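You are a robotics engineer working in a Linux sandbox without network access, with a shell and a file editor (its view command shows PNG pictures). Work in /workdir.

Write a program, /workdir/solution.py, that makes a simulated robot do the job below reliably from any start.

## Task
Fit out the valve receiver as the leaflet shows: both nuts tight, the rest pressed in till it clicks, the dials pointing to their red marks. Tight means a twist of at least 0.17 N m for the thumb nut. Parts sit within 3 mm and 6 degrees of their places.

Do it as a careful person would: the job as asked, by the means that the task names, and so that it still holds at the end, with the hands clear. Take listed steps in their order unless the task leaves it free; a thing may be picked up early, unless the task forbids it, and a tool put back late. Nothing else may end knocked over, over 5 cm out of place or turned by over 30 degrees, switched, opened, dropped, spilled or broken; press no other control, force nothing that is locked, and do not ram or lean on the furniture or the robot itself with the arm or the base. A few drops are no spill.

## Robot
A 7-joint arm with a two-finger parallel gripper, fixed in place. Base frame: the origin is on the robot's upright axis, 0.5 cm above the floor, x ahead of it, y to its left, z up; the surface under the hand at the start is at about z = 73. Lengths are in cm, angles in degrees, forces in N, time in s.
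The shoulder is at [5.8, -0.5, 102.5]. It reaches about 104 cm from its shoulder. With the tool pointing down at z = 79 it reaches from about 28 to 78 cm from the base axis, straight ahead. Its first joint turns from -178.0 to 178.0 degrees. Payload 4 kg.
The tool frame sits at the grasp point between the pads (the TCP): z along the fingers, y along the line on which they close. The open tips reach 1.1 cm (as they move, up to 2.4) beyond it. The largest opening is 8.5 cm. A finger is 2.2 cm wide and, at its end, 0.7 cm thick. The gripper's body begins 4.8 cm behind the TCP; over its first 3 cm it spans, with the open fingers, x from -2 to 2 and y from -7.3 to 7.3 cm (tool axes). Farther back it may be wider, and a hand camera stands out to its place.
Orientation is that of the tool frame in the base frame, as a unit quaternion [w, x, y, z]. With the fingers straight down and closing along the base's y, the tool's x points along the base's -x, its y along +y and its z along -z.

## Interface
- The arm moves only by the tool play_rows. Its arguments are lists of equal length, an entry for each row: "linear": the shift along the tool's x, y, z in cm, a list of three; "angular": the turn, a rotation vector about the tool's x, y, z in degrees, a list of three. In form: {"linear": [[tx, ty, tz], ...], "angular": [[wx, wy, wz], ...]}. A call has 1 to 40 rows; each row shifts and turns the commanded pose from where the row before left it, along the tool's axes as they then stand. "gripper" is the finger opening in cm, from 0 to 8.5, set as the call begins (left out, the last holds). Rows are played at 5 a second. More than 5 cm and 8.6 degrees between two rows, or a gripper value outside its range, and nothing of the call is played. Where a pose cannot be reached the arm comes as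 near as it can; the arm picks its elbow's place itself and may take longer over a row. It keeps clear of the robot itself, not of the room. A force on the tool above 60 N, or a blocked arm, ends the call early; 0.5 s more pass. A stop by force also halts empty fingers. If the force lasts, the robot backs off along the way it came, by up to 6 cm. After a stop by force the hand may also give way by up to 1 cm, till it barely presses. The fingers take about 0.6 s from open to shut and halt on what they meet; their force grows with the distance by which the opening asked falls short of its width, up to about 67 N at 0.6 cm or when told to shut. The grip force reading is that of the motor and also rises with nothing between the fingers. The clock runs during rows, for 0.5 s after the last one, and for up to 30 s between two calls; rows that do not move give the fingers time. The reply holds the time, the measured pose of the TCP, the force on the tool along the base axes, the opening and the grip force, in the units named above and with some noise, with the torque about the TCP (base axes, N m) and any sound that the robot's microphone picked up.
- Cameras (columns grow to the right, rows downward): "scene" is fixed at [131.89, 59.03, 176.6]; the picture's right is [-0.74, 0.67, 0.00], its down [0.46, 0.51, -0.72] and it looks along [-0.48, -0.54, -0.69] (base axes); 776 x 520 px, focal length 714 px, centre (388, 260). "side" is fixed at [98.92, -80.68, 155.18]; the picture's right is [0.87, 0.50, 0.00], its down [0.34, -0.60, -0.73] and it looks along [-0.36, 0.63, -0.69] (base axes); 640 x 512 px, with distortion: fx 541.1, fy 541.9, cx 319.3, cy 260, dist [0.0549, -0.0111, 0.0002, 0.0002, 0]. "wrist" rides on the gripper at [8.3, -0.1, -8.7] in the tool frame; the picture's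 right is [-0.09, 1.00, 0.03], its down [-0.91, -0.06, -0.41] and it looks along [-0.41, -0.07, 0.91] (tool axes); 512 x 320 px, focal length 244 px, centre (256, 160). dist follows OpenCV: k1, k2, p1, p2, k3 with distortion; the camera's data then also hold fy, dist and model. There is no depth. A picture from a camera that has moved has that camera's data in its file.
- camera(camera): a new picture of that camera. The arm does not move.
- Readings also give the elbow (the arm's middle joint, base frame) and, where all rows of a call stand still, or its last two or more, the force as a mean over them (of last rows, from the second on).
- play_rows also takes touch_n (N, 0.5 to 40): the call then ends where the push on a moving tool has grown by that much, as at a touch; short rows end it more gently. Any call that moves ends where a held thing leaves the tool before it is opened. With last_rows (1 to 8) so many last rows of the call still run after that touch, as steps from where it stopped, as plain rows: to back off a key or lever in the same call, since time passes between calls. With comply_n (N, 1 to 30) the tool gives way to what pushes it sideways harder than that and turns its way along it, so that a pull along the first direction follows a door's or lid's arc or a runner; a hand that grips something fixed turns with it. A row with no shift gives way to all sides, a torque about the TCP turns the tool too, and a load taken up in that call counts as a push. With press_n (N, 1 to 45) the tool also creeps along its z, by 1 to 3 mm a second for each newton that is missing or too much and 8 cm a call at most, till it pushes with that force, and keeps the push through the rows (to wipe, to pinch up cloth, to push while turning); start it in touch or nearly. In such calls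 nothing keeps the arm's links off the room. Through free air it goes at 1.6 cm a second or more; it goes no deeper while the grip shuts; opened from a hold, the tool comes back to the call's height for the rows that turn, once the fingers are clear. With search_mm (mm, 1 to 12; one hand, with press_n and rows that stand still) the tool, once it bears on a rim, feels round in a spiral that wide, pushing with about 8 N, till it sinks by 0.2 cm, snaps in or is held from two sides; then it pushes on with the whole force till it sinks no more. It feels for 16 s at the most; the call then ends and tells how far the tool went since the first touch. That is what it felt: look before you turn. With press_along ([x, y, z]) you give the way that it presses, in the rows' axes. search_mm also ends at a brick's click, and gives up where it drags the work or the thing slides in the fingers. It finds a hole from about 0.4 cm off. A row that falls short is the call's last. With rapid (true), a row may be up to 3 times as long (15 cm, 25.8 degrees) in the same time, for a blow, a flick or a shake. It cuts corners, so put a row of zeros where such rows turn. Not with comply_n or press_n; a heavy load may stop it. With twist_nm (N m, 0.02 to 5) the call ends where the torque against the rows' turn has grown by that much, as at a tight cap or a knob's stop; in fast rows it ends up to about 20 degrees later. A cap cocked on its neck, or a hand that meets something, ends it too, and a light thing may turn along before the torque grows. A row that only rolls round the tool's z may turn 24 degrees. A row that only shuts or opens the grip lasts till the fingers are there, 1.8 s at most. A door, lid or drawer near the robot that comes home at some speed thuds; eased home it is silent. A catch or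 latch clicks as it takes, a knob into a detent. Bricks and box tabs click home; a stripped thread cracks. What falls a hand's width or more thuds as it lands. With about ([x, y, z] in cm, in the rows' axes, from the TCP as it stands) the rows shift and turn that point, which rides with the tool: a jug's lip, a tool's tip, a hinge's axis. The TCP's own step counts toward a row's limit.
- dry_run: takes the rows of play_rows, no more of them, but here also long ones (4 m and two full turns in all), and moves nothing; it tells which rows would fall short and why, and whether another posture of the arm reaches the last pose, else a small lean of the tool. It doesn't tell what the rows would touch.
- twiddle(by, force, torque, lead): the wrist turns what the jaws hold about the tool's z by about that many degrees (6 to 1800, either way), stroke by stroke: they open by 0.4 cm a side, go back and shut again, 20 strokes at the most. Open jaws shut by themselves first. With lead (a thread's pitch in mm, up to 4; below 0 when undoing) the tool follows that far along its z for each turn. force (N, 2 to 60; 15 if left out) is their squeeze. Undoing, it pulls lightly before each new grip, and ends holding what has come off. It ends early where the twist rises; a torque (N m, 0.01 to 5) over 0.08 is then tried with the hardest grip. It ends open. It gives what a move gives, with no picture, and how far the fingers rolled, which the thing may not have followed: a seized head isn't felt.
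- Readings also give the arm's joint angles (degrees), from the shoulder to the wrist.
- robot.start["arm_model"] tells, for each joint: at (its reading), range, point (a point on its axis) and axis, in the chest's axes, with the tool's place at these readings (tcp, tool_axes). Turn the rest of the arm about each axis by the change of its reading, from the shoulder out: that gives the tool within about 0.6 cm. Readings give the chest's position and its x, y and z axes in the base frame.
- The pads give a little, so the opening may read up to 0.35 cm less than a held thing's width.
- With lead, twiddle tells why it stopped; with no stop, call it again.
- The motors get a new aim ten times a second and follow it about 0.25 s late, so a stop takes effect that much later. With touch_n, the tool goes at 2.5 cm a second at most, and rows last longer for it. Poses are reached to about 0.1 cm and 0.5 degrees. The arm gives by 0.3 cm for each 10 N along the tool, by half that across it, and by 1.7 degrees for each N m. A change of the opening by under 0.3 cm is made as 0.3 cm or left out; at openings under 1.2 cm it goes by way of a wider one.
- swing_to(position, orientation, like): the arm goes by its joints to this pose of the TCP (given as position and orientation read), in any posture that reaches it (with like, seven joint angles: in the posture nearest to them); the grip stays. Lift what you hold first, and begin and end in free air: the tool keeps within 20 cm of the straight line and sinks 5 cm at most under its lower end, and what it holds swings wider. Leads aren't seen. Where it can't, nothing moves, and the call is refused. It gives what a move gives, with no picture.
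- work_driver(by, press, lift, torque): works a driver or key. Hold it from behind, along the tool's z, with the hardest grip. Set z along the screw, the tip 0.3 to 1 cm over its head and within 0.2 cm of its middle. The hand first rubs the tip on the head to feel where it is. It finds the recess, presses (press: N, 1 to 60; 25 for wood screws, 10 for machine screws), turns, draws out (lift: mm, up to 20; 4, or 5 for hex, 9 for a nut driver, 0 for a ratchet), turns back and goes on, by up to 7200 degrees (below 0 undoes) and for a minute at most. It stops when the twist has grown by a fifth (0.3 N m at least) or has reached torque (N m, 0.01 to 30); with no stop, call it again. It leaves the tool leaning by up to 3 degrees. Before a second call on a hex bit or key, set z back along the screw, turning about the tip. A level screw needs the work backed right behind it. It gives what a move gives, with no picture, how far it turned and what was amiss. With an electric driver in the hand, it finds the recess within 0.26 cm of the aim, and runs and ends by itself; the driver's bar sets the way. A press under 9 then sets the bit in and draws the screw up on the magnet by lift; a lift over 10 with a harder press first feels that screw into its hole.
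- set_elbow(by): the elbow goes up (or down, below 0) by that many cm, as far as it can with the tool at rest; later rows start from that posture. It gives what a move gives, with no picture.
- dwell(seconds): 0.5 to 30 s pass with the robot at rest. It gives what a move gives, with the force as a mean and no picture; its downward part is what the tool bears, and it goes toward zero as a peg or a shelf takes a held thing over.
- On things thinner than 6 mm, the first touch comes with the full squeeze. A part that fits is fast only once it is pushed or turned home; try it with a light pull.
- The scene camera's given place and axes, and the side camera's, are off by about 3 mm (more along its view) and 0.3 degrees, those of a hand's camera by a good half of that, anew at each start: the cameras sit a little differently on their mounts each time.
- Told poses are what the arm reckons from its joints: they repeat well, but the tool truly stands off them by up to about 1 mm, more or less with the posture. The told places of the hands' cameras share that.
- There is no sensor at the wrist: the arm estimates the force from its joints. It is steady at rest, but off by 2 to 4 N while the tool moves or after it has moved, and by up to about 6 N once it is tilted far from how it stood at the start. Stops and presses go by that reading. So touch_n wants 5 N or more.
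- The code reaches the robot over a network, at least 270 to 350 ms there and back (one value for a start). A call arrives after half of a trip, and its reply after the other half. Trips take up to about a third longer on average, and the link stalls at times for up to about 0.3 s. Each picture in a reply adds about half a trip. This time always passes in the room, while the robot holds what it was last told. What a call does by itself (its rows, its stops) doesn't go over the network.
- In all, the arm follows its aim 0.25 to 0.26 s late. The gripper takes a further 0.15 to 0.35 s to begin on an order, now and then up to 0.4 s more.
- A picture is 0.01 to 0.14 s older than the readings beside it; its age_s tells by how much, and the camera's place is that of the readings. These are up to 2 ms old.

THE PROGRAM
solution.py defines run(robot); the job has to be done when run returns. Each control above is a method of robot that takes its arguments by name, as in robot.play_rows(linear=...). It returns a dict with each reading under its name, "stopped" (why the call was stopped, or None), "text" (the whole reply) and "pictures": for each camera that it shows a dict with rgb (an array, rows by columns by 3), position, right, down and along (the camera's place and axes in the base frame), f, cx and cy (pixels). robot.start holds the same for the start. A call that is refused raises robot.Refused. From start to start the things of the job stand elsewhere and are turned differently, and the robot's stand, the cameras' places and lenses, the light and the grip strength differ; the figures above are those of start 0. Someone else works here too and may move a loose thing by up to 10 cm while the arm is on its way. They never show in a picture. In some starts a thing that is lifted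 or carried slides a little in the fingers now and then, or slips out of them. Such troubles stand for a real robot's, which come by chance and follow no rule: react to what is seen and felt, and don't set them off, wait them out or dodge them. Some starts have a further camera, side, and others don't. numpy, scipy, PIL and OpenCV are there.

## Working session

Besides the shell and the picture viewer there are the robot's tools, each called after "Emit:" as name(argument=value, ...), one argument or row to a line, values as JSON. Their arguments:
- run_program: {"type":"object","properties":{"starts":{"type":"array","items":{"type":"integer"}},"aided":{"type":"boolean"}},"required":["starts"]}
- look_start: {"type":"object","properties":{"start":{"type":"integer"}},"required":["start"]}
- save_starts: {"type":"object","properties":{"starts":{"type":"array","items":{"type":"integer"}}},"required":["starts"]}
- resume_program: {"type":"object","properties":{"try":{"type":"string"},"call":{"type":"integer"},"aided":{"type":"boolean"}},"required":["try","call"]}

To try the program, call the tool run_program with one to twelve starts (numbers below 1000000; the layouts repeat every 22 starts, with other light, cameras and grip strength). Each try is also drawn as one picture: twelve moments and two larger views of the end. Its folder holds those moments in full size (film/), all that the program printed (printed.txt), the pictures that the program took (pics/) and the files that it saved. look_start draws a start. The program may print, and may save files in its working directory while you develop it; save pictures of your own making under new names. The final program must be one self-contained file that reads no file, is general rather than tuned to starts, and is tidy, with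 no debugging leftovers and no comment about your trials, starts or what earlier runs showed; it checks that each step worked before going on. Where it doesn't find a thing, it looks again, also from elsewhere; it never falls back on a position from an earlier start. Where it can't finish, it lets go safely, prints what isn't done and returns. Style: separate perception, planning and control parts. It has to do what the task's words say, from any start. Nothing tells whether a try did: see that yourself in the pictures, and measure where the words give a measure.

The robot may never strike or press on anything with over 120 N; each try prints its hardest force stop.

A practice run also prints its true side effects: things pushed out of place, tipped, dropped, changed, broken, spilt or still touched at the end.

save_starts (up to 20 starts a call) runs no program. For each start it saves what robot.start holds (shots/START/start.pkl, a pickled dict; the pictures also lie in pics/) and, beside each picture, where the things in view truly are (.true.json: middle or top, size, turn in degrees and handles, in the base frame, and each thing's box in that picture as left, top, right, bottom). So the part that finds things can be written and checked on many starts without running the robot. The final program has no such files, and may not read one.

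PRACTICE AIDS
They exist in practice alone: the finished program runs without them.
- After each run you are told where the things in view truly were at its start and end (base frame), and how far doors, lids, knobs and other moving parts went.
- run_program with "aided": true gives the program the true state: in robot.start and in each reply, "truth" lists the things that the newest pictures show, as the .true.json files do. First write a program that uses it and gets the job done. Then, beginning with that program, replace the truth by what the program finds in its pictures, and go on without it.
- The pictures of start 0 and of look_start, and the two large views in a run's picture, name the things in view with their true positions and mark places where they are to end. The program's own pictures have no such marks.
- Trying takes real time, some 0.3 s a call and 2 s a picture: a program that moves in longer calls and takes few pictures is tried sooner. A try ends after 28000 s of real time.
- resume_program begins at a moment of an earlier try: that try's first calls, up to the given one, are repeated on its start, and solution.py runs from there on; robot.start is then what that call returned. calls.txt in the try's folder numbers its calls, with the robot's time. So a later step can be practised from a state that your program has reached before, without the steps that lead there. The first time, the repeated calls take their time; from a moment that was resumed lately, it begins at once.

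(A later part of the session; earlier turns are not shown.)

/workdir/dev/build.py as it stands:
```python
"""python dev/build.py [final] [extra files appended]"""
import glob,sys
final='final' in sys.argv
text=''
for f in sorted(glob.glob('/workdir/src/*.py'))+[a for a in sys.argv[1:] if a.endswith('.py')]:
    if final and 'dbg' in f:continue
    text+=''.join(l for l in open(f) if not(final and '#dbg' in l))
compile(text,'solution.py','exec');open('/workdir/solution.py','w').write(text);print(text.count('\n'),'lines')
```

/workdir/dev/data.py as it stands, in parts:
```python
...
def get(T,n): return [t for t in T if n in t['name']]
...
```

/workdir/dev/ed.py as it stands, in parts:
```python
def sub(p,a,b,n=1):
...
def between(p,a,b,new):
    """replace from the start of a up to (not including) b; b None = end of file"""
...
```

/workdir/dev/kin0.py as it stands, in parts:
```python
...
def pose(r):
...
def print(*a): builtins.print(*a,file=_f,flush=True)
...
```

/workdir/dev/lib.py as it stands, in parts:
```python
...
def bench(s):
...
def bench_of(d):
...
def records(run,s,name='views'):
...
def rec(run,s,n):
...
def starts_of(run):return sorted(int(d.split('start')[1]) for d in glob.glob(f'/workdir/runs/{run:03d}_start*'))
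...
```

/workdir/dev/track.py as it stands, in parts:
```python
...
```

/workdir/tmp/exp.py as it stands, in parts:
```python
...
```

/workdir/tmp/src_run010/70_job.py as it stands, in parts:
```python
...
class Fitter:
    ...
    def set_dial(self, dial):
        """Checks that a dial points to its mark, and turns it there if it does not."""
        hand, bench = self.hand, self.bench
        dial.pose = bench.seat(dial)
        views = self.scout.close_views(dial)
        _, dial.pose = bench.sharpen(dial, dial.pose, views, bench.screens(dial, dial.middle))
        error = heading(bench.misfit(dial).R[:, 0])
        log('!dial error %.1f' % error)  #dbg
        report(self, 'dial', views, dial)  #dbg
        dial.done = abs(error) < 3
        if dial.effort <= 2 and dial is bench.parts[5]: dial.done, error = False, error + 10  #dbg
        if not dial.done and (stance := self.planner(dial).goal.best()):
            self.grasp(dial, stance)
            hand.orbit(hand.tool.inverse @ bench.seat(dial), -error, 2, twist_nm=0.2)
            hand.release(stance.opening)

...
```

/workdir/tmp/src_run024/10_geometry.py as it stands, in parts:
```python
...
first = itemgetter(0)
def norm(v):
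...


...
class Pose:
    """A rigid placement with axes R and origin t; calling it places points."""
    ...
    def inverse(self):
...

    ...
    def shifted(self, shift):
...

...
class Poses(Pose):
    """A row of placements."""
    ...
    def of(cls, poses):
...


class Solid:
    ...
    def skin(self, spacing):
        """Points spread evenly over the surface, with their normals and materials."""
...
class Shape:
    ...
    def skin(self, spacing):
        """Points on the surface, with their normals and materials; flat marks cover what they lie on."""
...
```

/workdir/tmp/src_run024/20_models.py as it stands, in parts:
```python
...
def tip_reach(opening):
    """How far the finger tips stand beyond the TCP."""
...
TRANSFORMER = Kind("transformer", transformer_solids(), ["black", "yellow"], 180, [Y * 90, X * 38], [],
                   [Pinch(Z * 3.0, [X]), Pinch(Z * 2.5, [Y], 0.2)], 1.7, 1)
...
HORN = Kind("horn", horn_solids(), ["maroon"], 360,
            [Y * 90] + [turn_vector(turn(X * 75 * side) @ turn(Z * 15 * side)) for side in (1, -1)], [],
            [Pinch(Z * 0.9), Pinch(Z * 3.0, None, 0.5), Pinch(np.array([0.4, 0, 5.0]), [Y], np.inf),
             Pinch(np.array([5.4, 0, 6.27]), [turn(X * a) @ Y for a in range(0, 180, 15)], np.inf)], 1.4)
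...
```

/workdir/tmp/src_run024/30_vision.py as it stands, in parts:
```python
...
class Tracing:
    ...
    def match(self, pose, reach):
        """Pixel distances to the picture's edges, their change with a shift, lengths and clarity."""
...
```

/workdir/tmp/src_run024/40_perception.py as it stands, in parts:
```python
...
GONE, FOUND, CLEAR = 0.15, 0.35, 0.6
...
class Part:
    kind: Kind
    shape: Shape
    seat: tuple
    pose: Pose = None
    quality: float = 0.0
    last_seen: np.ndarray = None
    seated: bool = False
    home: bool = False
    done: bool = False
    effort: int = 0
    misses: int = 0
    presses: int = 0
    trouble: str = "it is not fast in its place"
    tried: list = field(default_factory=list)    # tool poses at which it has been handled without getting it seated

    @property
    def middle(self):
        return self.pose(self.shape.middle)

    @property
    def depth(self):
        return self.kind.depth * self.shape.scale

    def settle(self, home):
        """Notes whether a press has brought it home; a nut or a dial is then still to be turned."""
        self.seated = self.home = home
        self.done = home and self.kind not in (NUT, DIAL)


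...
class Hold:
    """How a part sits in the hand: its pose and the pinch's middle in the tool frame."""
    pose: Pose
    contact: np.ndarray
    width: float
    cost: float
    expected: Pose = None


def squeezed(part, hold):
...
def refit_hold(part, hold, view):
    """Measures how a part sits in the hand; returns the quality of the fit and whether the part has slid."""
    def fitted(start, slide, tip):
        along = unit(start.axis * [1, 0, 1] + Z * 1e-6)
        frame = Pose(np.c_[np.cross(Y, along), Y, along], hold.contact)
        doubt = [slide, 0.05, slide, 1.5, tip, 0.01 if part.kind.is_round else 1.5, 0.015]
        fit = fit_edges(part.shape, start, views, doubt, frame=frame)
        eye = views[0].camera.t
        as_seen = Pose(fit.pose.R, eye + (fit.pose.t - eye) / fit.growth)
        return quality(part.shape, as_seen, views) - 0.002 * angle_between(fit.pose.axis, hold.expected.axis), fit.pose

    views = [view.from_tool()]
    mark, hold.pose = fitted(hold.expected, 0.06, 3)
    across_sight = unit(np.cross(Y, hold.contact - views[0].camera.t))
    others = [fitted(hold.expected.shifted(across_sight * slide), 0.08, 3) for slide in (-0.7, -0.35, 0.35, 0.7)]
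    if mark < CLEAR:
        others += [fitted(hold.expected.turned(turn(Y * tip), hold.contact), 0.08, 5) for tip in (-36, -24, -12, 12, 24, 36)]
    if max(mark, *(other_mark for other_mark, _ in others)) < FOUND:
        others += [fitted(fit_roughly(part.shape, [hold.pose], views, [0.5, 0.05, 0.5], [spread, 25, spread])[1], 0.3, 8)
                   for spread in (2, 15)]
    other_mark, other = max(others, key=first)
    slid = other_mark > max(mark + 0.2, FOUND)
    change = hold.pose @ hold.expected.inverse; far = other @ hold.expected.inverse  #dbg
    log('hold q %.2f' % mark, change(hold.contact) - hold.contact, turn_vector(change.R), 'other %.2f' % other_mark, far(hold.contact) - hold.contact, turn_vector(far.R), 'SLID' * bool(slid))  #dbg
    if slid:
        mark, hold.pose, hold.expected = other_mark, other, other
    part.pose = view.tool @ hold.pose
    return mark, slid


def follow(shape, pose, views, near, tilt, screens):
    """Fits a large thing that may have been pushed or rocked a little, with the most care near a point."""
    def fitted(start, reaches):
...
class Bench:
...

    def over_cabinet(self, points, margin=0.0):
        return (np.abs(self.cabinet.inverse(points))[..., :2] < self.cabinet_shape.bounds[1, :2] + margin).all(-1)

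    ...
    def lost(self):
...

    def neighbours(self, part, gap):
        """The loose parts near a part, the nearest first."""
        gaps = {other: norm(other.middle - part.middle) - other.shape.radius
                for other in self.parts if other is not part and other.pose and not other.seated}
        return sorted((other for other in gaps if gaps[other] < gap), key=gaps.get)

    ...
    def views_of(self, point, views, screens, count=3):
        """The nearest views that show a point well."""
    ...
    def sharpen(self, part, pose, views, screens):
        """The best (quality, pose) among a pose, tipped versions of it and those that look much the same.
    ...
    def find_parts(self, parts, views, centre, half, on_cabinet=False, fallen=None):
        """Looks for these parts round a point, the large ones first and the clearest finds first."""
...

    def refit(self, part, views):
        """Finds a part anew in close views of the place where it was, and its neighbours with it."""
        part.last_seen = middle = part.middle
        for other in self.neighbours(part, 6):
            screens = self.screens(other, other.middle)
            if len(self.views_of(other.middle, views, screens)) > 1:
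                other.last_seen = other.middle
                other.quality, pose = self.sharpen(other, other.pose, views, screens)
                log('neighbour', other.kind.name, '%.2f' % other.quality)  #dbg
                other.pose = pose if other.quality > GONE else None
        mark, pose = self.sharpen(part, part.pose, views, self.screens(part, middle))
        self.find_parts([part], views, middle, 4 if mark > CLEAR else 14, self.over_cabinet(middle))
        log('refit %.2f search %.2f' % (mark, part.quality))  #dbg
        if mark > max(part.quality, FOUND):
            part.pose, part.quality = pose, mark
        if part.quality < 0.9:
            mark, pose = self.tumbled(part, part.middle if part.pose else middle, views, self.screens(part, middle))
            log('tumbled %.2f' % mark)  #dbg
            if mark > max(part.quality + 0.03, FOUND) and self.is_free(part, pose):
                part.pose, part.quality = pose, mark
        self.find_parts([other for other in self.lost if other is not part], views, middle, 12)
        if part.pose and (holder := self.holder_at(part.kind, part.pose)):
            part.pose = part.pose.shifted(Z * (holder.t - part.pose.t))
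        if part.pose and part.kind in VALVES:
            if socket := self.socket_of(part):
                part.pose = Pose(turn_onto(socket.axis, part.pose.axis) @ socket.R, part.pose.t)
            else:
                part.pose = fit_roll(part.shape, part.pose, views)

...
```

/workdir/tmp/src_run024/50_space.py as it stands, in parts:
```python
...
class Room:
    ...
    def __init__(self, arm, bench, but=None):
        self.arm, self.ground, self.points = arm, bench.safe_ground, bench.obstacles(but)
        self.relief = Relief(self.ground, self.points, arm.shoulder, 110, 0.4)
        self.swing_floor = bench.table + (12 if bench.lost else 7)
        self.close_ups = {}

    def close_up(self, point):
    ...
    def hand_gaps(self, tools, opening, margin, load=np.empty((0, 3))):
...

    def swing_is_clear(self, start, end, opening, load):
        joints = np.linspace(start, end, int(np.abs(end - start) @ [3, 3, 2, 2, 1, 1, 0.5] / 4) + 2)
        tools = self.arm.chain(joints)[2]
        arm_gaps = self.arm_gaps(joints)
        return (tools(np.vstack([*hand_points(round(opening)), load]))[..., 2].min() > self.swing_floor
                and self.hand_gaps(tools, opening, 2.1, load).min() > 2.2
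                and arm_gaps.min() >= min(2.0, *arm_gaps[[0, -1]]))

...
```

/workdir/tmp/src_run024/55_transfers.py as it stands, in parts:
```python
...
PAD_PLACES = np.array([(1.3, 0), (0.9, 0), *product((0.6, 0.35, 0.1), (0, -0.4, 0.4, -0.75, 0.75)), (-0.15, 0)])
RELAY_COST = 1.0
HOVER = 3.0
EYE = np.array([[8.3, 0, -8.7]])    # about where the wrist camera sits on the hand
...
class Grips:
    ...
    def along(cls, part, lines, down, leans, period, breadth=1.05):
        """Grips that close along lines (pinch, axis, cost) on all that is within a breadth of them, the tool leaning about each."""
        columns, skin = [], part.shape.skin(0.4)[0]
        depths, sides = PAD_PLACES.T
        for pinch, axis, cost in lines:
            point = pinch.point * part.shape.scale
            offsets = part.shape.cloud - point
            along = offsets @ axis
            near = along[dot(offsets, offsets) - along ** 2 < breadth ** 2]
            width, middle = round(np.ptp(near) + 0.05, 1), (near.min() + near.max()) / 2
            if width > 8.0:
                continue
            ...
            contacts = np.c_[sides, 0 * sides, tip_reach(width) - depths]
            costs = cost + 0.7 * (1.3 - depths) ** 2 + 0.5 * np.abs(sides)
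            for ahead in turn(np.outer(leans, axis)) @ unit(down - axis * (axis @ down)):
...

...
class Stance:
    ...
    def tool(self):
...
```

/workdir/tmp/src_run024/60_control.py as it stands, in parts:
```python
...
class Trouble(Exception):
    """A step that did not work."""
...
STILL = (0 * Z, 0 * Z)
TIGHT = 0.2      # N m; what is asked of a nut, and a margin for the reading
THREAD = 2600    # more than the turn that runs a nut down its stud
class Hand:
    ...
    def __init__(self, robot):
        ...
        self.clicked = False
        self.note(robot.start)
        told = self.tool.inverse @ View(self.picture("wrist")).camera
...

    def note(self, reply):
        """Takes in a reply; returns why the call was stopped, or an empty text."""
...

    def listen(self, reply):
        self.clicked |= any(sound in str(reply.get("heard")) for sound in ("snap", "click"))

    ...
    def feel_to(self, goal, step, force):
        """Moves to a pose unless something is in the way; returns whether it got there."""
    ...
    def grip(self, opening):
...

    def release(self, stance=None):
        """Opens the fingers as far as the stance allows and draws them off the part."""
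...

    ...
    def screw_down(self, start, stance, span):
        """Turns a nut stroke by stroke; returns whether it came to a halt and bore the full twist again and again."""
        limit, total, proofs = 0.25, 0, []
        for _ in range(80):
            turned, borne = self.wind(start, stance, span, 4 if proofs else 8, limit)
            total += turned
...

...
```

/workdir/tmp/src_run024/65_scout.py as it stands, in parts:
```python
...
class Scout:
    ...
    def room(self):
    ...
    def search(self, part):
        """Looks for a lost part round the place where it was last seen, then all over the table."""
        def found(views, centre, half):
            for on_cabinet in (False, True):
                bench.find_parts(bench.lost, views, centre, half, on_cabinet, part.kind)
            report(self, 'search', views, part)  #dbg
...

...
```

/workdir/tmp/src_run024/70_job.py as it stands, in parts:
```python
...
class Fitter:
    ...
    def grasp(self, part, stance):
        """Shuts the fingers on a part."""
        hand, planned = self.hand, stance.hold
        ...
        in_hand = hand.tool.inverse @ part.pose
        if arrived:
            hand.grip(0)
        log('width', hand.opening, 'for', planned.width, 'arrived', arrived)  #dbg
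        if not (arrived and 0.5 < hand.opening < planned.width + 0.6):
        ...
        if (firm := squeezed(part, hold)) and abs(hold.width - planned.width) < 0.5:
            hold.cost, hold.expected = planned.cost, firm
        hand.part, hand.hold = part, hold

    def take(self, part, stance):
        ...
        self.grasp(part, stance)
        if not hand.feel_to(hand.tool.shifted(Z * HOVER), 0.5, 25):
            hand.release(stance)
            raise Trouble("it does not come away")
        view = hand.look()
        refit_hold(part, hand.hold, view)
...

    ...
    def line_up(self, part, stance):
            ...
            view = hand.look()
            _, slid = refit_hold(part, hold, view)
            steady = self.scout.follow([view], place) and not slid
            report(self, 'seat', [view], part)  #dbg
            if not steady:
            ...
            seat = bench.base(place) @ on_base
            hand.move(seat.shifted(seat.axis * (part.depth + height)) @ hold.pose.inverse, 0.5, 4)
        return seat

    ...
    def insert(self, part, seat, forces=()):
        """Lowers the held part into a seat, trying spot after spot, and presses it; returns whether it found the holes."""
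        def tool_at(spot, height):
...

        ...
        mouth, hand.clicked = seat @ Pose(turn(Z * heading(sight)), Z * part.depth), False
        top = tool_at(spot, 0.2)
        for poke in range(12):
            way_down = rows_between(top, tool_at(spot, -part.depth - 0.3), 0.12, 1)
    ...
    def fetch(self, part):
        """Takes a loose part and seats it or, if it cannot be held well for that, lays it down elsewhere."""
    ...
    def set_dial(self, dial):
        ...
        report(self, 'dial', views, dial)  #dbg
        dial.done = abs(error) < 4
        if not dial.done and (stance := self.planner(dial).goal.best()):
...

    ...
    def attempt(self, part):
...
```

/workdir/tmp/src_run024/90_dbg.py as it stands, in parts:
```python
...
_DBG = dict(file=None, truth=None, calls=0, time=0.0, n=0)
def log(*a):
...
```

```bash
cd /workdir && awk '/^d013/{f=1} f{print} /^d018/{exit}' runs/024_start81/log.txt | sed -e "s/ q \[[^]]*\]//" | cut -c1-200 | awk '!/^   \. / || /stopped|blocked/' | head -70
```

```text
d013_seat_thumbnut q 0.38 true-est [-0.06  0.06 -0.08] tilt 3/0 yaw -128.0/-114
hold q 0.35 [0.01 0.01 0.  ] [-0.26  1.78 -0.05] other 0.36 [-0.01 -0.   -0.01] [-1.32 10.7  -0.15] 
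cabinet [0.01 0.03 0.01] [ 0.02  0.   -0.  ] support 0.48 share 0.32
d014_seat_thumbnut q 0.35 true-est [ 0.01 -0.03 -0.04] tilt 2/1 yaw -129.0/-115
poke [0. 0. 0.] [ 0.02 -0.02 -0.73] [ 0.02 -0.02 -0.73] elev 70
NO CLICK [0. 0. 0.] [0. 0. 0.]
eased [0.   0.03 0.47] [  -0.03   -0.28 -134.98]
hold q 0.30 [ 0.   -0.01 -0.01] [-0.58 -1.89 -0.18] other 0.36 [ 0.08 -0.03 -0.17] [-7.43  6.05 10.54] 
cabinet [-0.09  0.02 -0.03] [-0.14 -0.07  0.16] support 0.43 share 0.27
noclick misfit [-0.   -0.03  0.53] [  -1.62    1.62 -135.02]
d015_noclick_thumbnut q 0.25 true-est [-0.02 -0.01 -0.12] tilt 0/2 yaw -128.0/-114
cabinet [ 0.02 -0.06 -0.08] [-0.    0.28 -0.25] support 0.43 share 0.30
d016_done_thumbnut q 0.65 true-est [-0.02 -0.01 -0.12] tilt 0/2 yaw -128.0/-114
== thumb nut attempt 2 call 106 t 198 cpu 27 wall 244
cabinet [ 0.03 -0.02  0.04] [0.27 0.2  0.06] support 0.42 share 0.39
refit 0.83 search 0.92
d017_inspect_thumbnut q 0.53 true-est [-0.01  0.01  0.63] tilt 0/0 yaw -128.0/82
!in seat [-0.01 -0.   -0.18]
stroke 2.8 120 lean 13.0 [0.   0.   1.52]
cabinet [ 0.03  0.03 -0.04] [-0.64 -0.56  0.18] support 0.57 share 0.47
NUT turned 120 borne 0.03 [ 0.   -0.07  0.07]
NUT turned 120 borne 0.14 [0.05 0.   0.  ]
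NUT turned 120 borne -0.03 [ 0.05 -0.08 -0.05]
NUT turned 120 borne 0.01 [0.09 0.01 0.07]
NUT turned 120 borne 0.02 [0.02 0.01 0.02]
NUT turned 120 borne -0.06 [ 0.01 -0.1  -0.03]
NUT turned 120 borne -0.03 [ 0.04  0.06 -0.02]
NUT turned 120 borne -0.11 [0.04 0.07 0.1 ]
NUT turned 120 borne -0.01 [ 0.02 -0.01 -0.03]
NUT turned 120 borne -0.04 [ 0.01 -0.01 -0.01]
NUT turned 121 borne 0.06 [-0.01 -0.06 -0.02]
NUT turned 120 borne 0.04 [ 0.08 -0.02 -0.12]
NUT turned 120 borne 0.10 [-0.    0.04  0.06]
NUT turned 121 borne -0.09 [ 0.03  0.07 -0.03]
NUT turned 120 borne 0.22 [ 0.03 -0.06  0.07]
NUT turned 120 borne -0.11 [-0.07  0.03 -0.04]
NUT turned 120 borne 0.07 [-0.04 -0.07  0.02]
NUT turned 120 borne -0.09 [-0.07  0.03 -0.02]
   . 209 456.6 play_ {'n': 15, 'd': [0.0, 0.0, 0.0], 'twist_nm': 0.25} p [69.58, 37.17, 83.1] F [-0.4, -1.0, -0.5] T [0.11, -0.12, -0.38] g 2.24 81.7 {'stopped': 'stopped in row 15: the torque grew by
NUT turned 114 borne 0.28 [ 0.02 -0.03 -0.02]
   . 215 468.9 play_ {'n': 15, 'd': [0.0, 0.0, 0.0], 'twist_nm': 0.25} p [69.8, 36.77, 83.01] F [0.7, -0.3, -1.0] T [0.01, 0.23, -0.38] g 2.24 81.4 {'stopped': 'stopped in row 4: the torque grew by th
NUT turned 25 borne 0.76 [-0.04 -0.04 -0.11]
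   . 221 477.6 play_ {'n': 30, 'd': [0.0, 0.0, 0.0], 'twist_nm': 0.25} p [69.9, 36.68, 83.18] F [-1.5, -1.7, 0.5] T [-0.07, 0.24, -0.43] g 2.29 81.6 {'stopped': 'stopped in row 2: the torque grew by t
NUT turned 4 borne 0.26 [ 0.02 -0.07  0.  ]
   . 227 486.3 play_ {'n': 30, 'd': [0.0, 0.0, 0.0], 'twist_nm': 0.25} p [69.9, 36.77, 83.06] F [-1.0, 0.5, -0.6] T [0.09, -0.38, -0.21] g 2.24 81.4 {'stopped': 'stopped in row 2: the torque grew by t
NUT turned 9 borne 0.25 [ 0.16 -0.1  -0.06]
cabinet [ 0.3  -0.59  0.05] [  0.11   0.21 -11.86] support 0.55 share 0.82
d018_done_thumbnut q 0.71 true-est [-0.07  0.08  0.04] tilt 0/0 yaw 76.0/9
```

```bash
cd /workdir && for d in runs/018_start* runs/021_start* runs/024_start*; do r=$(echo $d | sed 's/runs\/0//; s/start//'); python dev/track.py $r 2>&1 | cut -c1-150 | tail -4; done; cat dev/nutlog.py | head -20
```

```text
18_0 d020_done_thumbnut cabinet [0.8, 0.0, -0.1, 0.0]; d029_inspect_thumbnut cabinet [0.6, 0.1, 0.0, 0.0]
18_10 
18_11 d101_noclick_redvalve cabinet [0.5, 0.3, 0.0, 1.0]
18_12 
18_16 d079_done_greencoil cabinet [0.7, -0.4, 0.0, 0.0]; d101_done_redvalve cabinet [0.5, -0.3, 0.0, -1.0]
18_17 d033_done_thumbnut cabinet [-0.4, -0.3, 0.0, -3.0]; d042_noclick_condenser cabinet [1.0, -0.2, -0.1, 0.0]; d078_noclick_condenser cabinet [0.8, 
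18_18 
18_19 
18_20 d034_seat_condenser cabinet [0.3, 0.2, 0.0, 2.0]; d065_done_dial cabinet [0.6, 0.0, 0.0, 0.0]
18_43 
18_5 d027_done_thumbnut cabinet [0.3, 0.5, 0.0, -2.0]; d115_done_silvervalve cabinet [0.2, 0.1, 0.0, -3.0]
18_8 d131_done_silvervalve cabinet [0.6, 0.2, 0.0, 1.0]
21_22 
21_23 d117_done_greencoil cabinet [0.6, 0.1, 0.0, 0.0]
21_24 
21_25 
21_26 d096_done_greencoil cabinet [0.6, 0.4, -0.1, 1.0]
21_28 
21_35 
21_36 
21_37 d121_done_redvalve cabinet [0.3, 0.4, 0.0, -2.0]; d131_seat_silvervalve cabinet [0.6, 0.4, 0.0, 0.0]; d131_seat_silvervalve board [0.6, 0.3, 0.0
21_39 d117_noclick_orangecoil cabinet [0.5, -0.2, -0.1, -1.0]
21_51 d062_done_dial cabinet [-0.4, 0.3, -0.1, -3.0]
21_53 
24_71 
24_72 
24_74 
24_76 
24_77 
24_81 d018_done_thumbnut cabinet [-1.3, 1.5, 0.0, -12.0]
24_82 d143_stuck_silvervalve cabinet [0.5, -0.4, 0.0, 0.0]
24_84 d087_noclick_pilotlight cabinet [0.1, 0.8, 0.0, -2.0]
24_85 
24_86 
24_87 
import sys,re
run,s=sys.argv[1].split('_');a,b=map(int,sys.argv[2].split('-'));row=''
for l in open(f'/workdir/runs/{int(run):03d}_start{s}/log.txt'):
    m=re.match(r'\s+\. (\d+) ([\d.]+) \w+ (\{.*?\}) p .* F (\[.*?\]) T (\[.*?\]) g (\S+) (\S+) q (\[.*?\])(.*)',l)
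    if m:
        n=int(m[1])
        if a<=n<=b:
            o=eval(m[3]);T=eval(m[5]);F=eval(m[4])
            tag='shut' if o.get('gripper')==0 else 'open' if 'gripper' in o else 'tw' if 'twist_nm' in o else 'back' if 'rapid' in o else ''
            if tag=='shut':row+=f'\n{n} g{m[6]}/{m[7]}'
            row+=f' {tag}{T[2]:+.2f}'
    elif l.startswith('NUT') and a<=n<=b: row+=f' [{l.split()[2]}]'
print(row)
```

```bash
cd /workdir && python - <<'E'
import re,glob
for d in sorted(glob.glob('runs/02[14]_start*')):
    L=open(d+'/log.txt').read().split('\n');seq=[];out=[]
    for l in L:
        m=re.match(r'NUT turned (-?\d+) borne (\S+)',l)
        if m:seq.append((int(m[1]),float(m[2])))
        if re.match(r'd\d+_done_thumb',l) and seq:
            k=next((i for i,(a,b) in enumerate(seq) if a<seq[0][0]-3),len(seq))
            out.append(f"{sum(a for a,b in seq[:k])}: "+' '.join(f'{a}/{b:.2f}' for a,b in seq[k:][-7:]));seq=[]
    print(d[6:],' || '.join(out))
E
```

```text
21_start22 225: 75/0.07 75/0.27 75/0.09 75/0.20 69/0.55 25/0.76 4/0.72 || 897: 60/-0.10 60/0.27 44/0.05 60/0.13 28/0.57 25/0.23 5/0.58
21_start23 2165: 17/0.36 20/0.31 23/0.45 || 2150: 27/0.41 5/0.29 5/0.34
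21_start24 1985: 80/-0.05 18/0.38 17/0.48 || 1260: 105/0.00 105/0.17 105/-0.07 105/-0.09 105/0.36 16/0.44 5/0.53
21_start25 750: 151/0.07 150/-0.18 150/-0.02 78/-0.01 10/0.32 5/0.30 4/0.48 || 1758: 45/0.09 6/0.35 4/0.37 4/0.67
21_start26 2145: 93/0.28 10/0.33 11/0.31 12/0.36 || 2147: 75/0.33 20/0.32 7/0.06 26/0.30 5/0.21
21_start28 1818: 107/-0.00 165/0.03 165/0.08 12/0.23 8/0.39 8/0.48 || 2251: 16/0.35 10/0.43 5/0.54
21_start35 480: 120/-0.03 120/0.03 120/0.20 120/0.37 29/0.27 5/0.56 5/0.40 || 420: 105/0.08 105/0.03 103/0.33 16/0.23 24/0.39 5/0.18 5/0.30
21_start36 165: 11/0.09 19/0.38 55/0.41 23/0.35 25/0.38 8/0.16 27/0.35 || 165: 165/0.07 165/-0.07 165/-0.00 165/0.01 152/0.52 6/0.45 5/0.38
21_start37 2161: 86/-0.06 33/0.38 8/0.35 4/0.45 || 949: 135/0.01 135/0.07 135/-0.06 135/0.05 69/0.39 6/0.52 5/0.55
21_start39 1950: 24/0.27 5/0.11 8/0.47 4/0.45 || 1950: 26/0.16 19/0.34 5/0.46 4/0.70
21_start51 165: 165/-0.06 165/-0.13 165/-0.16 165/-0.14 168/0.21 5/0.40 4/0.42 || 1981: 64/-0.00 147/0.19 28/0.82 4/0.66
21_start53 2071: 41/0.23 6/0.46 4/0.31 4/0.64 || 721: 90/0.02 90/0.06 90/0.03 79/0.44 5/0.26 11/0.83 5/0.80
24_start71 2400: 97/0.20 18/0.17 18/0.49 4/0.64 || 120: 120/-0.04 120/0.12 71/-0.03 120/0.02 47/0.35 4/0.58 4/0.62
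24_start72 495: 165/0.00 97/0.23 9/0.27 5/0.27 40/0.62 7/0.69 5/0.52 || 2301: 
24_start74 1817: 118/0.13 19/0.47 4/0.35 || 1817: 110/0.11 21/0.64 4/0.28 18/0.30
24_start76 1320: 165/0.07 166/-0.06 165/0.09 165/0.13 28/0.27 5/0.40 21/0.34 || 660: 165/0.04 165/0.03 165/-0.03 165/-0.05 84/0.53 5/0.52 4/0.33
24_start77 1440: 120/0.12 120/0.09 120/0.09 124/0.05 29/0.23 7/0.26 5/0.33 || 2430: 28/0.11 6/0.31 8/0.43 7/0.27
24_start81 2162: 114/0.28 25/0.76 4/0.26 9/0.25 || 2146: 130/0.25 21/0.45 4/0.48
24_start82 1354: 150/0.21 8/0.19 150/0.16 98/0.25 150/0.23 41/0.36 42/0.46 || 1816: 54/-0.00 68/0.39 8/0.22 10/0.43 11/0.42
24_start84 495: 165/-0.00 165/0.09 165/-0.04 165/0.03 52/0.48 7/0.43 11/0.46 || 991: 165/0.01 165/-0.08 165/0.01 165/0.05 158/0.25 5/0.36 10/0.57
24_start85 1982: 141/0.16 6/0.44 5/0.54 || 1983: 140/0.39 26/0.58 4/0.69
24_start86 1800: 131/0.22 9/0.17 5/0.24 5/0.27 6/0.31 || 1576: 39/-0.00 105/-0.01 105/0.00 105/0.29 7/0.29 11/0.47 4/0.47
24_start87 1980: 64/0.00 13/0.53 5/0.50 || 1981: 59/0.08 5/0.42 4/0.54
```

```bash
cd /workdir && grep -E "^(NUT|stroke|== thumb|TROUBLE)" runs/024_start72/log.txt | tail -22 | cut -c1-60 | paste - - | column -t -s$'\t'
```

```text
bash: column: command not found
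```

```bash
cd /workdir && grep -E "^(NUT|stroke|== thumb|TROUBLE)" runs/024_start72/log.txt | tail -22 | cut -c1-40 | cut -d'[' -f1 | paste - - -
```

```text
NUT turned 135 borne -0.07 	NUT turned 135 borne -0.01 	NUT turned 135 borne -0.18 
NUT turned 135 borne -0.01 	NUT turned 135 borne -0.03 	NUT turned 135 borne -0.04 
NUT turned 135 borne 0.03 	NUT turned 87 borne 0.00 	NUT turned 135 borne -0.10 
NUT turned 135 borne -0.38 	NUT turned 135 borne -0.21 	NUT turned 135 borne 0.05 
NUT turned 135 borne -0.13 	NUT turned 135 borne -0.10 	NUT turned 38 borne 0.01 
NUT turned 135 borne 0.00 	NUT turned 135 borne 0.14 	NUT turned 114 borne 0.32 
NUT turned 10 borne 0.30 	NUT turned 7 borne 0.48 	NUT turned 11 borne 0.61 
TROUBLE it has moved		
```

```bash
cd /workdir && cat dev/ed.py && python - <<'E'
import sys; sys.path.insert(0,'dev')
from ed import *
# hold doubt
sub('40','''    cost: float
    expected: Pose = None
''','''    cost: float
    expected: Pose = None
    doubt: float = 3.0    # by how many degrees the part may be tipped from where it is expected
''')
sub('40','''        doubt = [slide, 0.05, slide, 1.5, tip, 0.01 if part.kind.is_round else 1.5, 0.015]
''','''        doubt = [slide, 0.05, slide, min(tip, 1.5), tip, 0.01 if part.kind.is_round else min(tip, 1.5), 0.015]
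''')
sub('40','fitted(hold.expected, 0.06, 3)','fitted(hold.expected, 0.06, hold.doubt)')
sub('40','''        mark, hold.pose, hold.expected = other_mark, other, other
''','''        mark, hold.pose, hold.expected, hold.doubt = other_mark, other, other, Hold.doubt
    x, _, z = hold.pose(np.array([pinch.point for pinch in part.kind.pinches]) * part.shape.scale).T
    if np.maximum(np.abs(x) - 1.1, z - tip_reach(hold.width)).min() > 0.3:    # it is at the very edge of the pads
        hold.cost = np.inf
        log('at pad edge')  #dbg
''')
sub('40','''    def neighbours(self, part, gap):
        """The loose parts near a part, the nearest first."""
        gaps = {other: norm(other.middle - part.middle) - other.shape.radius
                for other in self.parts if other is not part and other.pose and not other.seated}
''','''    @property
    def loose(self):
        return [part for part in self.parts if part.pose and not part.seated]

    def neighbours(self, part, gap):
        """The loose parts near a part, the nearest first."""
        gaps = {other: norm(other.middle - part.middle) - other.shape.radius for other in self.loose if other is not part}
''')
between('40','    def refit(self, part, views):','        mark, pose = self.sharpen(part, part.pose, views, self.screens(part, middle))','''    def recheck(self, parts, views):
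        """Measures anew those of some parts that the views show; one that is no longer there counts as lost."""
        for part in parts:
            screens = self.screens(part, part.middle)
            if len(seen := self.views_of(part.middle, views, screens)) > 1:
                part.last_seen = part.middle
                part.quality, pose = self.sharpen(part, part.pose, seen, screens)
                log('neighbour', part.kind.name, '%.2f' % part.quality)  #dbg
                part.pose = pose if part.quality > GONE else None

    def refit(self, part, views):
        """Finds a part anew in close views of the place where it was, and its neighbours with it."""
        part.last_seen = middle = part.middle
        self.recheck(self.neighbours(part, 6), views)
''')
sub('65','''        def found(views, centre, half):
''','''        def found(views, centre, half):
            bench.recheck(bench.loose, views)
''')
E
sed -n '/def recheck/,/def socket_of/p' src/40_perception.py | head -22; grep -E "^d10[3-9]|^d11[0-2]" runs/024_start85/log.txt | cut -c1-100
```

```text
def sub(p,a,b,n=1):
    import glob
    p=glob.glob('/workdir/src/'+str(p)+'*')[0];s=open(p).read();assert a in s,(p,a);open(p,'w').write(s.replace(a,b,n))
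def between(p,a,b,new):
    """replace from the start of a up to (not including) b; b None = end of file"""
    import glob
    p=glob.glob('/workdir/src/'+str(p)+'*')[0];s=open(p).read();i=s.index(a);j=len(s) if b is None else s.index(b,i+1);open(p,'w').write(s[:i]+new+s[j:])
    def recheck(self, parts, views):
        """Measures anew those of some parts that the views show; one that is no longer there counts as lost."""
        for part in parts:
            screens = self.screens(part, part.middle)
            if len(seen := self.views_of(part.middle, views, screens)) > 1:
                part.last_seen = part.middle
                part.quality, pose = self.sharpen(part, part.pose, seen, screens)
                log('neighbour', part.kind.name, '%.2f' % part.quality)  #dbg
                part.pose = pose if part.quality > GONE else None

    def refit(self, part, views):
        """Finds a part anew in close views of the place where it was, and its neighbours with it."""
        part.last_seen = middle = part.middle
        self.recheck(self.neighbours(part, 6), views)
        mark, pose = self.sharpen(part, part.pose, views, self.screens(part, middle))
        self.find_parts([part], views, middle, 4 if mark > CLEAR else 14, self.over_cabinet(middle))
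        log('refit %.2f search %.2f' % (mark, part.quality))  #dbg
        if mark > max(part.quality, FOUND):
            part.pose, part.quality = pose, mark
        if part.quality < 0.9:
            mark, pose = self.tumbled(part, part.middle if part.pose else middle, views, self.screens(part, middle))
            log('tumbled %.2f' % mark)  #dbg
d103_stuck_greencoil q 0.20 true-est [ 0.31  0.05 -0.19] tilt 14/5 yaw 89.0/91
d104_inspect_greencoil not found
d105_search_greencoil not found
d106_search_greencoil not found
d107_search_greencoil not found
d108_search_greencoil not found
d109_search_greencoil not found
d110_search_greencoil not found
d111_search_greencoil not found
d112_search_greencoil not found
```

```bash
cd /workdir && grep -c "doubt" src/40_perception.py && grep -n "recheck" src/*.py && cat > dev/t85.py <<'E'
from lib import *
import time
for n in (105,106,107):
    B,p,V,r=rec(24,85,n);t=time.time()
    before=[q.kind.name for q in B.lost]
    L=B.loose;B.recheck(L,V)
    print(n,len(V),'lost',before,[(q.kind.name,round(q.quality,2)) for q in L])
    c=B.board.t if len(V)>3 else np.array([64.7,-33.2,75.3])
    B.find_parts(B.lost,V,c,(64,40) if len(V)>3 else 28,False,p.kind)
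    print('  ->',[(q.kind.name,round(q.quality,2),q.pose and q.middle.round(1)) for q in L+[p]],'%.0fs'%(time.time()-t))
    print('  truth',[(t['name'],t['centre']) for t in r['truth'] if 'green' in t['name'] or 'silver' in t['name']])
E
cd dev && python t85.py
```

```text
5
src/40_perception.py:473:    def recheck(self, parts, views):
src/40_perception.py:486:        self.recheck(self.neighbours(part, 6), views)
src/65_scout.py:94:            bench.recheck(bench.loose, views)
105 2 lost ['green coil'] [('gold valve', 0.0), ('red valve', 0.0), ('silver valve', -0.4), ('horn', 0.0)]
  -> [('gold valve', 0.0, array([ 28.2, -35.5,  76.1])), ('red valve', 0.0, array([ 37.5, -45.3,  76.2])), ('silver valve', 0.0, None), ('horn', 0.0, array([51.3, 13.4, 80.9])), ('green coil', 1.19, array([ 70.5, -33.1,  75.5]))] 6s
  truth [('silver valve', [152.1, -57.3, 2.4]), ('green tuning coil', [70.5, -33.1, 75.6])]
106 16 lost ['green coil'] [('gold valve', 0.89), ('red valve', 0.72), ('silver valve', -0.39), ('horn', 0.74)]
  -> [('gold valve', 0.89, array([ 28. , -35.5,  75.9])), ('red valve', 0.72, array([ 37.3, -45.4,  76. ])), ('silver valve', 0.0, None), ('horn', 0.74, array([51.2, 13.3, 80.9])), ('green coil', 1.19, array([ 70.5, -33.2,  75.6]))] 13s
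  truth [('silver valve', [152.1, -57.3, 2.4]), ('green tuning coil', [70.5, -33.1, 75.6])]
107 18 lost ['green coil'] [('gold valve', 0.0), ('red valve', 0.0), ('silver valve', -0.43), ('horn', 0.84)]
  -> [('gold valve', 0.0, array([ 28.2, -35.5,  76.1])), ('red valve', 0.0, array([ 37.5, -45.3,  76.2])), ('silver valve', 0.0, None), ('horn', 0.84, array([51.2, 13.3, 81. ])), ('green coil', 1.16, array([ 70.5, -33.2,  75.6]))] 14s
  truth [('silver valve', [152.1, -57.3, 2.4]), ('green tuning coil', [70.5, -33.1, 75.6])]
```

```bash
cd /workdir && python - <<'E'
import sys; sys.path.insert(0,'dev')
from ed import *
sub('60','''TIGHT = 0.2 ''','''SLACK = 5        # N; a grip force below this holds nothing
TIGHT = 0.2 ''')
between('60','    def note(self, reply):','    def listen(self','''    def read(self, reply):
        self.tool = Pose(Rotation.from_quat(np.roll(reply["orientation"], -1)).as_matrix(), reply["position"])
        self.joints = np.array(reply["joint angles"])
        self.opening, self.squeeze = reply["grip_width"], reply["grasp_force"]
        self.force = np.array(reply.get("mean force", reply["contact_force"]))
        self.torque = np.array(reply["torque"])
        self.listen(reply)

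    def note(self, reply):
        """Takes in the reply to a move and checks the hold; returns why the move was stopped, or an empty text."""
        self.read(reply)
        if self.hold:
            part = self.part
            part.pose = self.tool @ self.hold.pose
            if self.squeeze < SLACK:
                self.read(self.robot.dwell(seconds=1))
            if self.squeeze < SLACK or self.opening < 0.5:
                part.last_seen, part.pose = (part.last_seen + 3 * part.middle) / 4, None
                self.part = self.hold = None
                self.grip(self.opening + 1)
                raise Trouble("it slipped out of the fingers")
            part.last_seen = part.middle
        return reply.get("stopped") or ""

''')
sub('60','self.note(robot.start)','self.read(robot.start)')
sub('60','''    def release(self, stance=None):''','''    def clasp(self, width):
        """Closes the fingers on something of about this width, but no harder than is needed to carry it."""
        for opening in np.arange(width - 0.3, 0.1, -0.31):
            self.grip(opening)
            if self.squeeze > 3 * SLACK:
                break

    def release(self, stance=None):''')
sub('70','''        """Shuts the fingers on a part."""''','''        """Closes the fingers on a part; gently where they get little of a light one, which a hard grip would shoot out."""''')
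sub('70','''        if arrived:
            hand.grip(0)
''','''        if arrived and planned.cost > POOR_GRIP and part.kind not in (TRANSFORMER, HORN):
            hand.clasp(planned.width)
        elif arrived:
            hand.grip(0)
''')
sub('70','''hold.cost, hold.expected = planned.cost, firm
''','''hold.cost, hold.expected, hold.doubt = planned.cost, firm, 0.8
''')
sub('70','''        if not hand.feel_to(hand.tool.shifted(Z * HOVER), 0.5, 25):
            hand.release(stance)
            raise Trouble("it does not come away")
''','''        for tool in self.scout.room().lifting(hand.tool, hand.opening, part):
            if not hand.feel_to(tool, 0.5, 25):
                hand.release(stance)
                raise Trouble("it does not come away")
''')
sub('70','''@ hold.pose.inverse, 0.5, 4)
        return seat''','''@ hold.pose.inverse, 0.5, 4, gripper=0)
        return seat''')
sub('70','''            _, slid = refit_hold(part, hold, view)
            steady = self.scout.follow([view], place) and not slid
''','''            _, slid = refit_hold(part, hold, view)
            steady = self.scout.follow([view], place) and not slid and np.isfinite(hold.cost)
''')
sub('70','''        top = tool_at(spot, 0.2)
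''','''        top, hand.hold.doubt = tool_at(spot, 0.2), Hold.doubt
''')
sub('70','abs(error) < 4','abs(error) < 3')
sub('55','''RELAY_COST = 1.0
''','''POOR_GRIP = 0.6    # the cost of a grip above which the pads get little of a part
RELAY_COST = 1.0
''')
sub('55','''0.7 * (1.3 - depths) ** 2 + 0.5 * np.abs(sides)''','''0.7 * (1.3 - depths) ** 2 + 4 * np.maximum(0.35 - depths, 0) ** 2 + 0.5 * np.abs(sides)''')
sub('60','''        limit, total, proofs = 0.25, 0, []
''','''        limit, total, borne, proofs = 0.25, 0, 0, []
''')
sub('60','4 if proofs else 8','4 if proofs or borne > TIGHT else 8')
sub('50','''        self.close_ups = {}
''','''        self.bench, self.close_ups = bench, {}
''')
sub('50','''    def swing_is_clear(''','''    def lifting(self, tool, opening, part):
        """The poses by which the hand lifts a part; one at the table's edge is first drawn in, close over the top."""
        inward, room_left = self.bench.nearest_edge(part.middle)
        path = Poses.of([tool.shifted(0.4 * Z + inward * distance) for distance in range(1, 9)])
        load = tool.inverse(part.pose(part.shape.skin(0.5)[0]))
        steps = np.cumprod((self.hand_gaps(path, opening, 0.5, load) > 0) & (np.arange(1, 9) < 8 - room_left)).sum()
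        return [path[steps - 1], path[steps - 1].shifted(Z * HOVER)] if steps > 1 else [tool.shifted(Z * HOVER)]

    def swing_is_clear(''')
sub('40','''    def over_cabinet(self''','''    def nearest_edge(self, point):
        """The way in from the table's edge that is nearest to a point, and how far in the point lies."""
        x, y, offset = max(ConvexHull(self.table_outline[:, :2]).equations, key=lambda side: side @ [*point[:2], 1])
        return -np.array([x, y, 0]), -(x * point[0] + y * point[1] + offset)

    def over_cabinet(self''')
E
grep -n "class Poses" -A32 src/10_geometry.py; cat > dev/tedge.py <<'E'
from lib import *
for run in (21,24):
  for s in starts_of(run):
    R=[r for r in records(run,s) if '_hover' in r['name']];B=bench_of(R[0]['state']);o=B.board.inverse(B.table_outline);out=[]
    for r in R:
        for p,q in zip(B.parts,r['state']['poses'][3:]):p.pose=q and Pose(*q)
        p=B.parts[r['part']];d=B.nearest_edge(p.middle)[1]
        if d<6:out.append(f"{r['name'][1:4]} {p.kind.name} {d:.1f}")
    print(run,s,o.min(0)[:2].round(),o.max(0)[:2].round(),out)
E
cd dev; python tedge.py
```

```text
117:class Poses(Pose):
118-    """A row of placements."""
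119-
120-    def __call__(self, points):
121-        return np.float32(points) @ np.float32(self.R.swapaxes(1, 2)) + np.float32(self.t[:, None])
122-
123-    def __getitem__(self, index):
124-        return (Poses if self.t[index].ndim > 1 else Pose)(self.R[index], self.t[index])
125-
126-    @classmethod
127-    def of(cls, poses):
128-        return cls(np.vstack([pose.R.reshape(-1, 3, 3) for pose in poses]), np.vstack([pose.t for pose in poses]))
129-
130-
131-class Solid:
132-    """A skin stretched over rings of vertices, with a material for each band between two."""
133-
134-    def __init__(self, rings, materials):
135-        rings = np.asarray(rings, float)
136-        if isinstance(materials, str):
137-            materials = [materials] * (len(rings) - 1)
138-        ends = np.broadcast_to(rings.mean(1, keepdims=True), rings.shape)
139-        self.rings = np.concatenate([ends[:1], rings, ends[-1:]])
140-        self.materials = np.array([materials[0], *materials, materials[-1]])
141-        self.beside = np.roll(self.rings, -1, 1)
142-        across = np.cross(self.beside[1:] - self.rings[:-1], self.rings[1:] - self.beside[:-1])
143-        self.normals, self.areas = unit(across), norm(across) / 2
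144-        self.bounds = np.array([rings.min((0, 1)), rings.max((0, 1))])
145-        self.flat = norm(ends[-1, 0] - ends[0, 0]) < 0.01
146-
147-    def edges(self):
148-        """Both ends of each edge, the normals of the two faces there, and their materials."""
149-        V, N = self.rings, self.normals
21 22 [-56. -37.] [64. 32.] ['078 gold valve 2.8']
21 23 [-56. -37.] [64. 32.] []
21 24 [-55. -37.] [63. 32.] []
21 25 [-55. -36.] [63. 32.] []
21 26 [-55. -36.] [63. 32.] []
21 28 [-59. -37.] [64. 32.] []
21 35 [-55. -36.] [63. 32.] []
21 36 [-55. -37.] [63. 32.] []
21 37 [-55. -36.] [64. 32.] []
21 39 [-66. -42.] [69. 35.] []
21 51 [-55. -37.] [64. 32.] []
21 53 [-56. -37.] [63. 32.] []
24 71 [-58. -37.] [64. 33.] []
24 72 [-55. -37.] [64. 32.] []
24 74 [-55. -37.] [64. 32.] []
24 76 [-55. -37.] [63. 32.] []
24 77 [-55. -37.] [63. 32.] []
24 81 [-56. -37.] [64. 32.] []
24 82 [-56. -37.] [64. 33.] []
24 84 [-56. -38.] [64. 33.] []
24 85 [-57. -36.] [63. 32.] ['118 gold valve 2.1']
24 86 [-54. -37.] [65. 33.] ['098 red valve 1.1']
24 87 [-55. -37.] [63. 32.] []
```

```bash
cd /workdir && python - <<'E'
import sys; sys.path.insert(0,'dev')
from ed import *
between('60','            if self.squeeze < SLACK:','            part.last_seen = part.middle\n','''            if self.opening < 0.5:
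                part.last_seen, part.pose = (part.last_seen + 3 * part.middle) / 4, None
                self.part = self.hold = None
                raise Trouble("it slipped out of the fingers")
            if self.squeeze < SLACK:
                self.grip(0)
''')
E
sed -n '/def note/,/def listen/p' src/60_control.py; grep -E "^(d0[2-4].*cond|== cond|TROUBLE|plan.*cond)" runs/024_start87/log.txt | cut -c1-90 | head -12; grep -E "^(d09[5-9]|== red)" runs/024_start86/log.txt | cut -c1-90 | head
```

```text
    def note(self, reply):
        """Takes in the reply to a move and checks the hold; returns why the move was stopped, or an empty text."""
        self.read(reply)
        if self.hold:
            part = self.part
            part.pose = self.tool @ self.hold.pose
            if self.opening < 0.5:
                part.last_seen, part.pose = (part.last_seen + 3 * part.middle) / 4, None
                self.part = self.hold = None
                raise Trouble("it slipped out of the fingers")
            if self.squeeze < SLACK:
                self.grip(0)
            part.last_seen = part.middle
        return reply.get("stopped") or ""

    def listen(self, reply):
TROUBLE it has moved
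== condenser attempt 1 call 351 t 798 cpu 45 wall 1071
d031_inspect_condenser q 0.82 true-est [-0.01 -0.18  0.02] tilt 90/90 yaw 140.0/141
plan relay 5.9 lean 14.0 [0.   0.   2.51] 5.0 condenser back 0.0
d032_hover_condenser q 0.61 true-est [-0.02 -0.11  0.02] tilt 90/90 yaw 140.0/141
d033_lifted_condenser q 0.03 true-est [ 0.02 -0.12 -0.09] tilt 96/92 yaw 142.0/152
== condenser attempt 2 call 369 t 850 cpu 50 wall 1123
d034_search_condenser not found
d035_search_condenser not found
d036_search_condenser q 0.53 true-est [-0.3  -0.92 -0.27] tilt 90/60 yaw 160.0/175
d037_inspect_condenser q 0.90 true-est [ 0.08 -0.16  0.01] tilt 90/90 yaw 160.0/-19
plan relay 3.0 lean 0.0 [0.  0.  2.5] 5.1 condenser back 0.0
d095_seat_goldvalve q 0.59 true-est [ 0.03  0.16 -0.12] tilt 4/2 yaw -158.0/24
d096_done_goldvalve q 0.49 true-est [-0.    0.12  0.09] tilt 3/3 yaw -156.0/114
== red valve attempt 1 call 831 t 1807 cpu 106 wall 2503
d097_inspect_redvalve q 0.85 true-est [ 0.07  0.11 -0.07] tilt 85/86 yaw 146.0/136
d098_hover_redvalve q 0.70 true-est [-0.14  0.06 -0.07] tilt 85/86 yaw 146.0/136
d099_lifted_redvalve q -0.24 true-est [-0.37  0.43 -3.07] tilt 84/84 yaw 141.0/134
== red valve attempt 2 call 854 t 1862 cpu 113 wall 2554
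== red valve attempt 7 call 1008 t 2198 cpu 157 wall 2926
== red valve attempt 12 call 1113 t 2382 cpu 179 wall 3116
== red valve attempt 17 call 1217 t 2573 cpu 200 wall 3287
```

```bash
cd /workdir && cat > tmp/exp_loop.py <<'E'
def experiment(fitter, part):
    _DBG['n']=200
    with suppress(Trouble):
        fitter.fetch(part)
    while not part.done and part.effort<5:
        fitter.attempt(part)
    print('done',part.done,part.effort)
E
python dev/resume.py 24_87:31 tmp/exp_loop.py
```

```text
2923 lines
d031_inspect_condenser try 024_start87 call 357 815.9 s play_rows
```

Emit:
resume_program(
  try="024_start87",
  call=357,
  aided=true,
)

```text
start 87: the program ran to its end; ended at 971 s after 63 calls; force stops 0; side effects: the hand isn't clear of wireless condenser1; picture: runs/027_start87/film.png
truly, at the start (base frame, cm): receiver cabinet middle [55.9, 32.6, 78.5], turned 131.0 degrees; iron transformer middle [26.8, 48.0, 76.9], turned 149.0 degrees; red valve middle [79.1, 23.8, 75.7], turned 48.0 degrees; gold valve middle [82.3, -0.6, 75.7], turned -34.0 degrees; silver valve middle [73.0, 14.7, 76.5], turned -2.0 degrees; green tuning coil middle [72.5, 4.6, 78.5], turned -65.0 degrees; orange tuning coil middle [69.5, -7.4, 75.1], turned -146.0 degrees; plug-in condenser middle [74.6, -3.5, 74.8], turned 160.0 degrees; plug-in condenser middle [81.7, 14.2, 75.6], turned 140.0 degrees; tuning dial middle [46.4, 51.6, 76.0], turned -43.0 degrees; tuning dial middle [31.8, 58.9, 75.6], turned -42.0 degrees; pilot light middle [41.9, 30.8, 75.6], turned 44.0 degrees; thumb nut middle [43.1, 45.6, 75.8], turned 102.0 degrees; thumb nut middle [33.2, 54.4, 75.8], turned -89.0 degrees; loudspeaker horn middle [35.0, 41.2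, 80.5], turned -139.0 degrees; receiver leaflet middle [38.5, 12.9, 87.4], turned 130.0 degrees
truly, at the end (base frame, cm): receiver cabinet middle [55.9, 32.6, 78.5], turned 131.0 degrees; iron transformer middle [48.3, 41.5, 82.4], turned -49.0 degrees; red valve middle [79.1, 23.8, 75.7], turned 48.0 degrees; gold valve middle [82.3, -0.6, 75.7], turned -34.0 degrees; silver valve middle [73.0, 14.7, 76.5], turned -2.0 degrees; green tuning coil middle [72.5, 4.6, 78.5], turned -65.0 degrees; orange tuning coil middle [69.6, -7.4, 75.1], turned -147.0 degrees; plug-in condenser middle [74.6, -3.5, 74.8], turned 160.0 degrees; plug-in condenser middle [57.2, 30.1, 82.3], turned 131.0 degrees; tuning dial middle [46.4, 51.6, 76.0], turned -43.0 degrees; tuning dial middle [31.8, 58.9, 75.6], turned -42.0 degrees; pilot light middle [41.9, 30.8, 75.6], turned 44.0 degrees; thumb nut middle [44.5, 38.2, 81.6], turned -22.0 degrees; thumb nut middle [51.9, 44.6, 81.6], turned -70.0 degrees; loudspeaker horn middle [35.0, 41.2, 80.5], turned -139.0 degrees; teal project board middle [54.5, 29.4, 76.5], turned 131.0 degrees
done True 1
```

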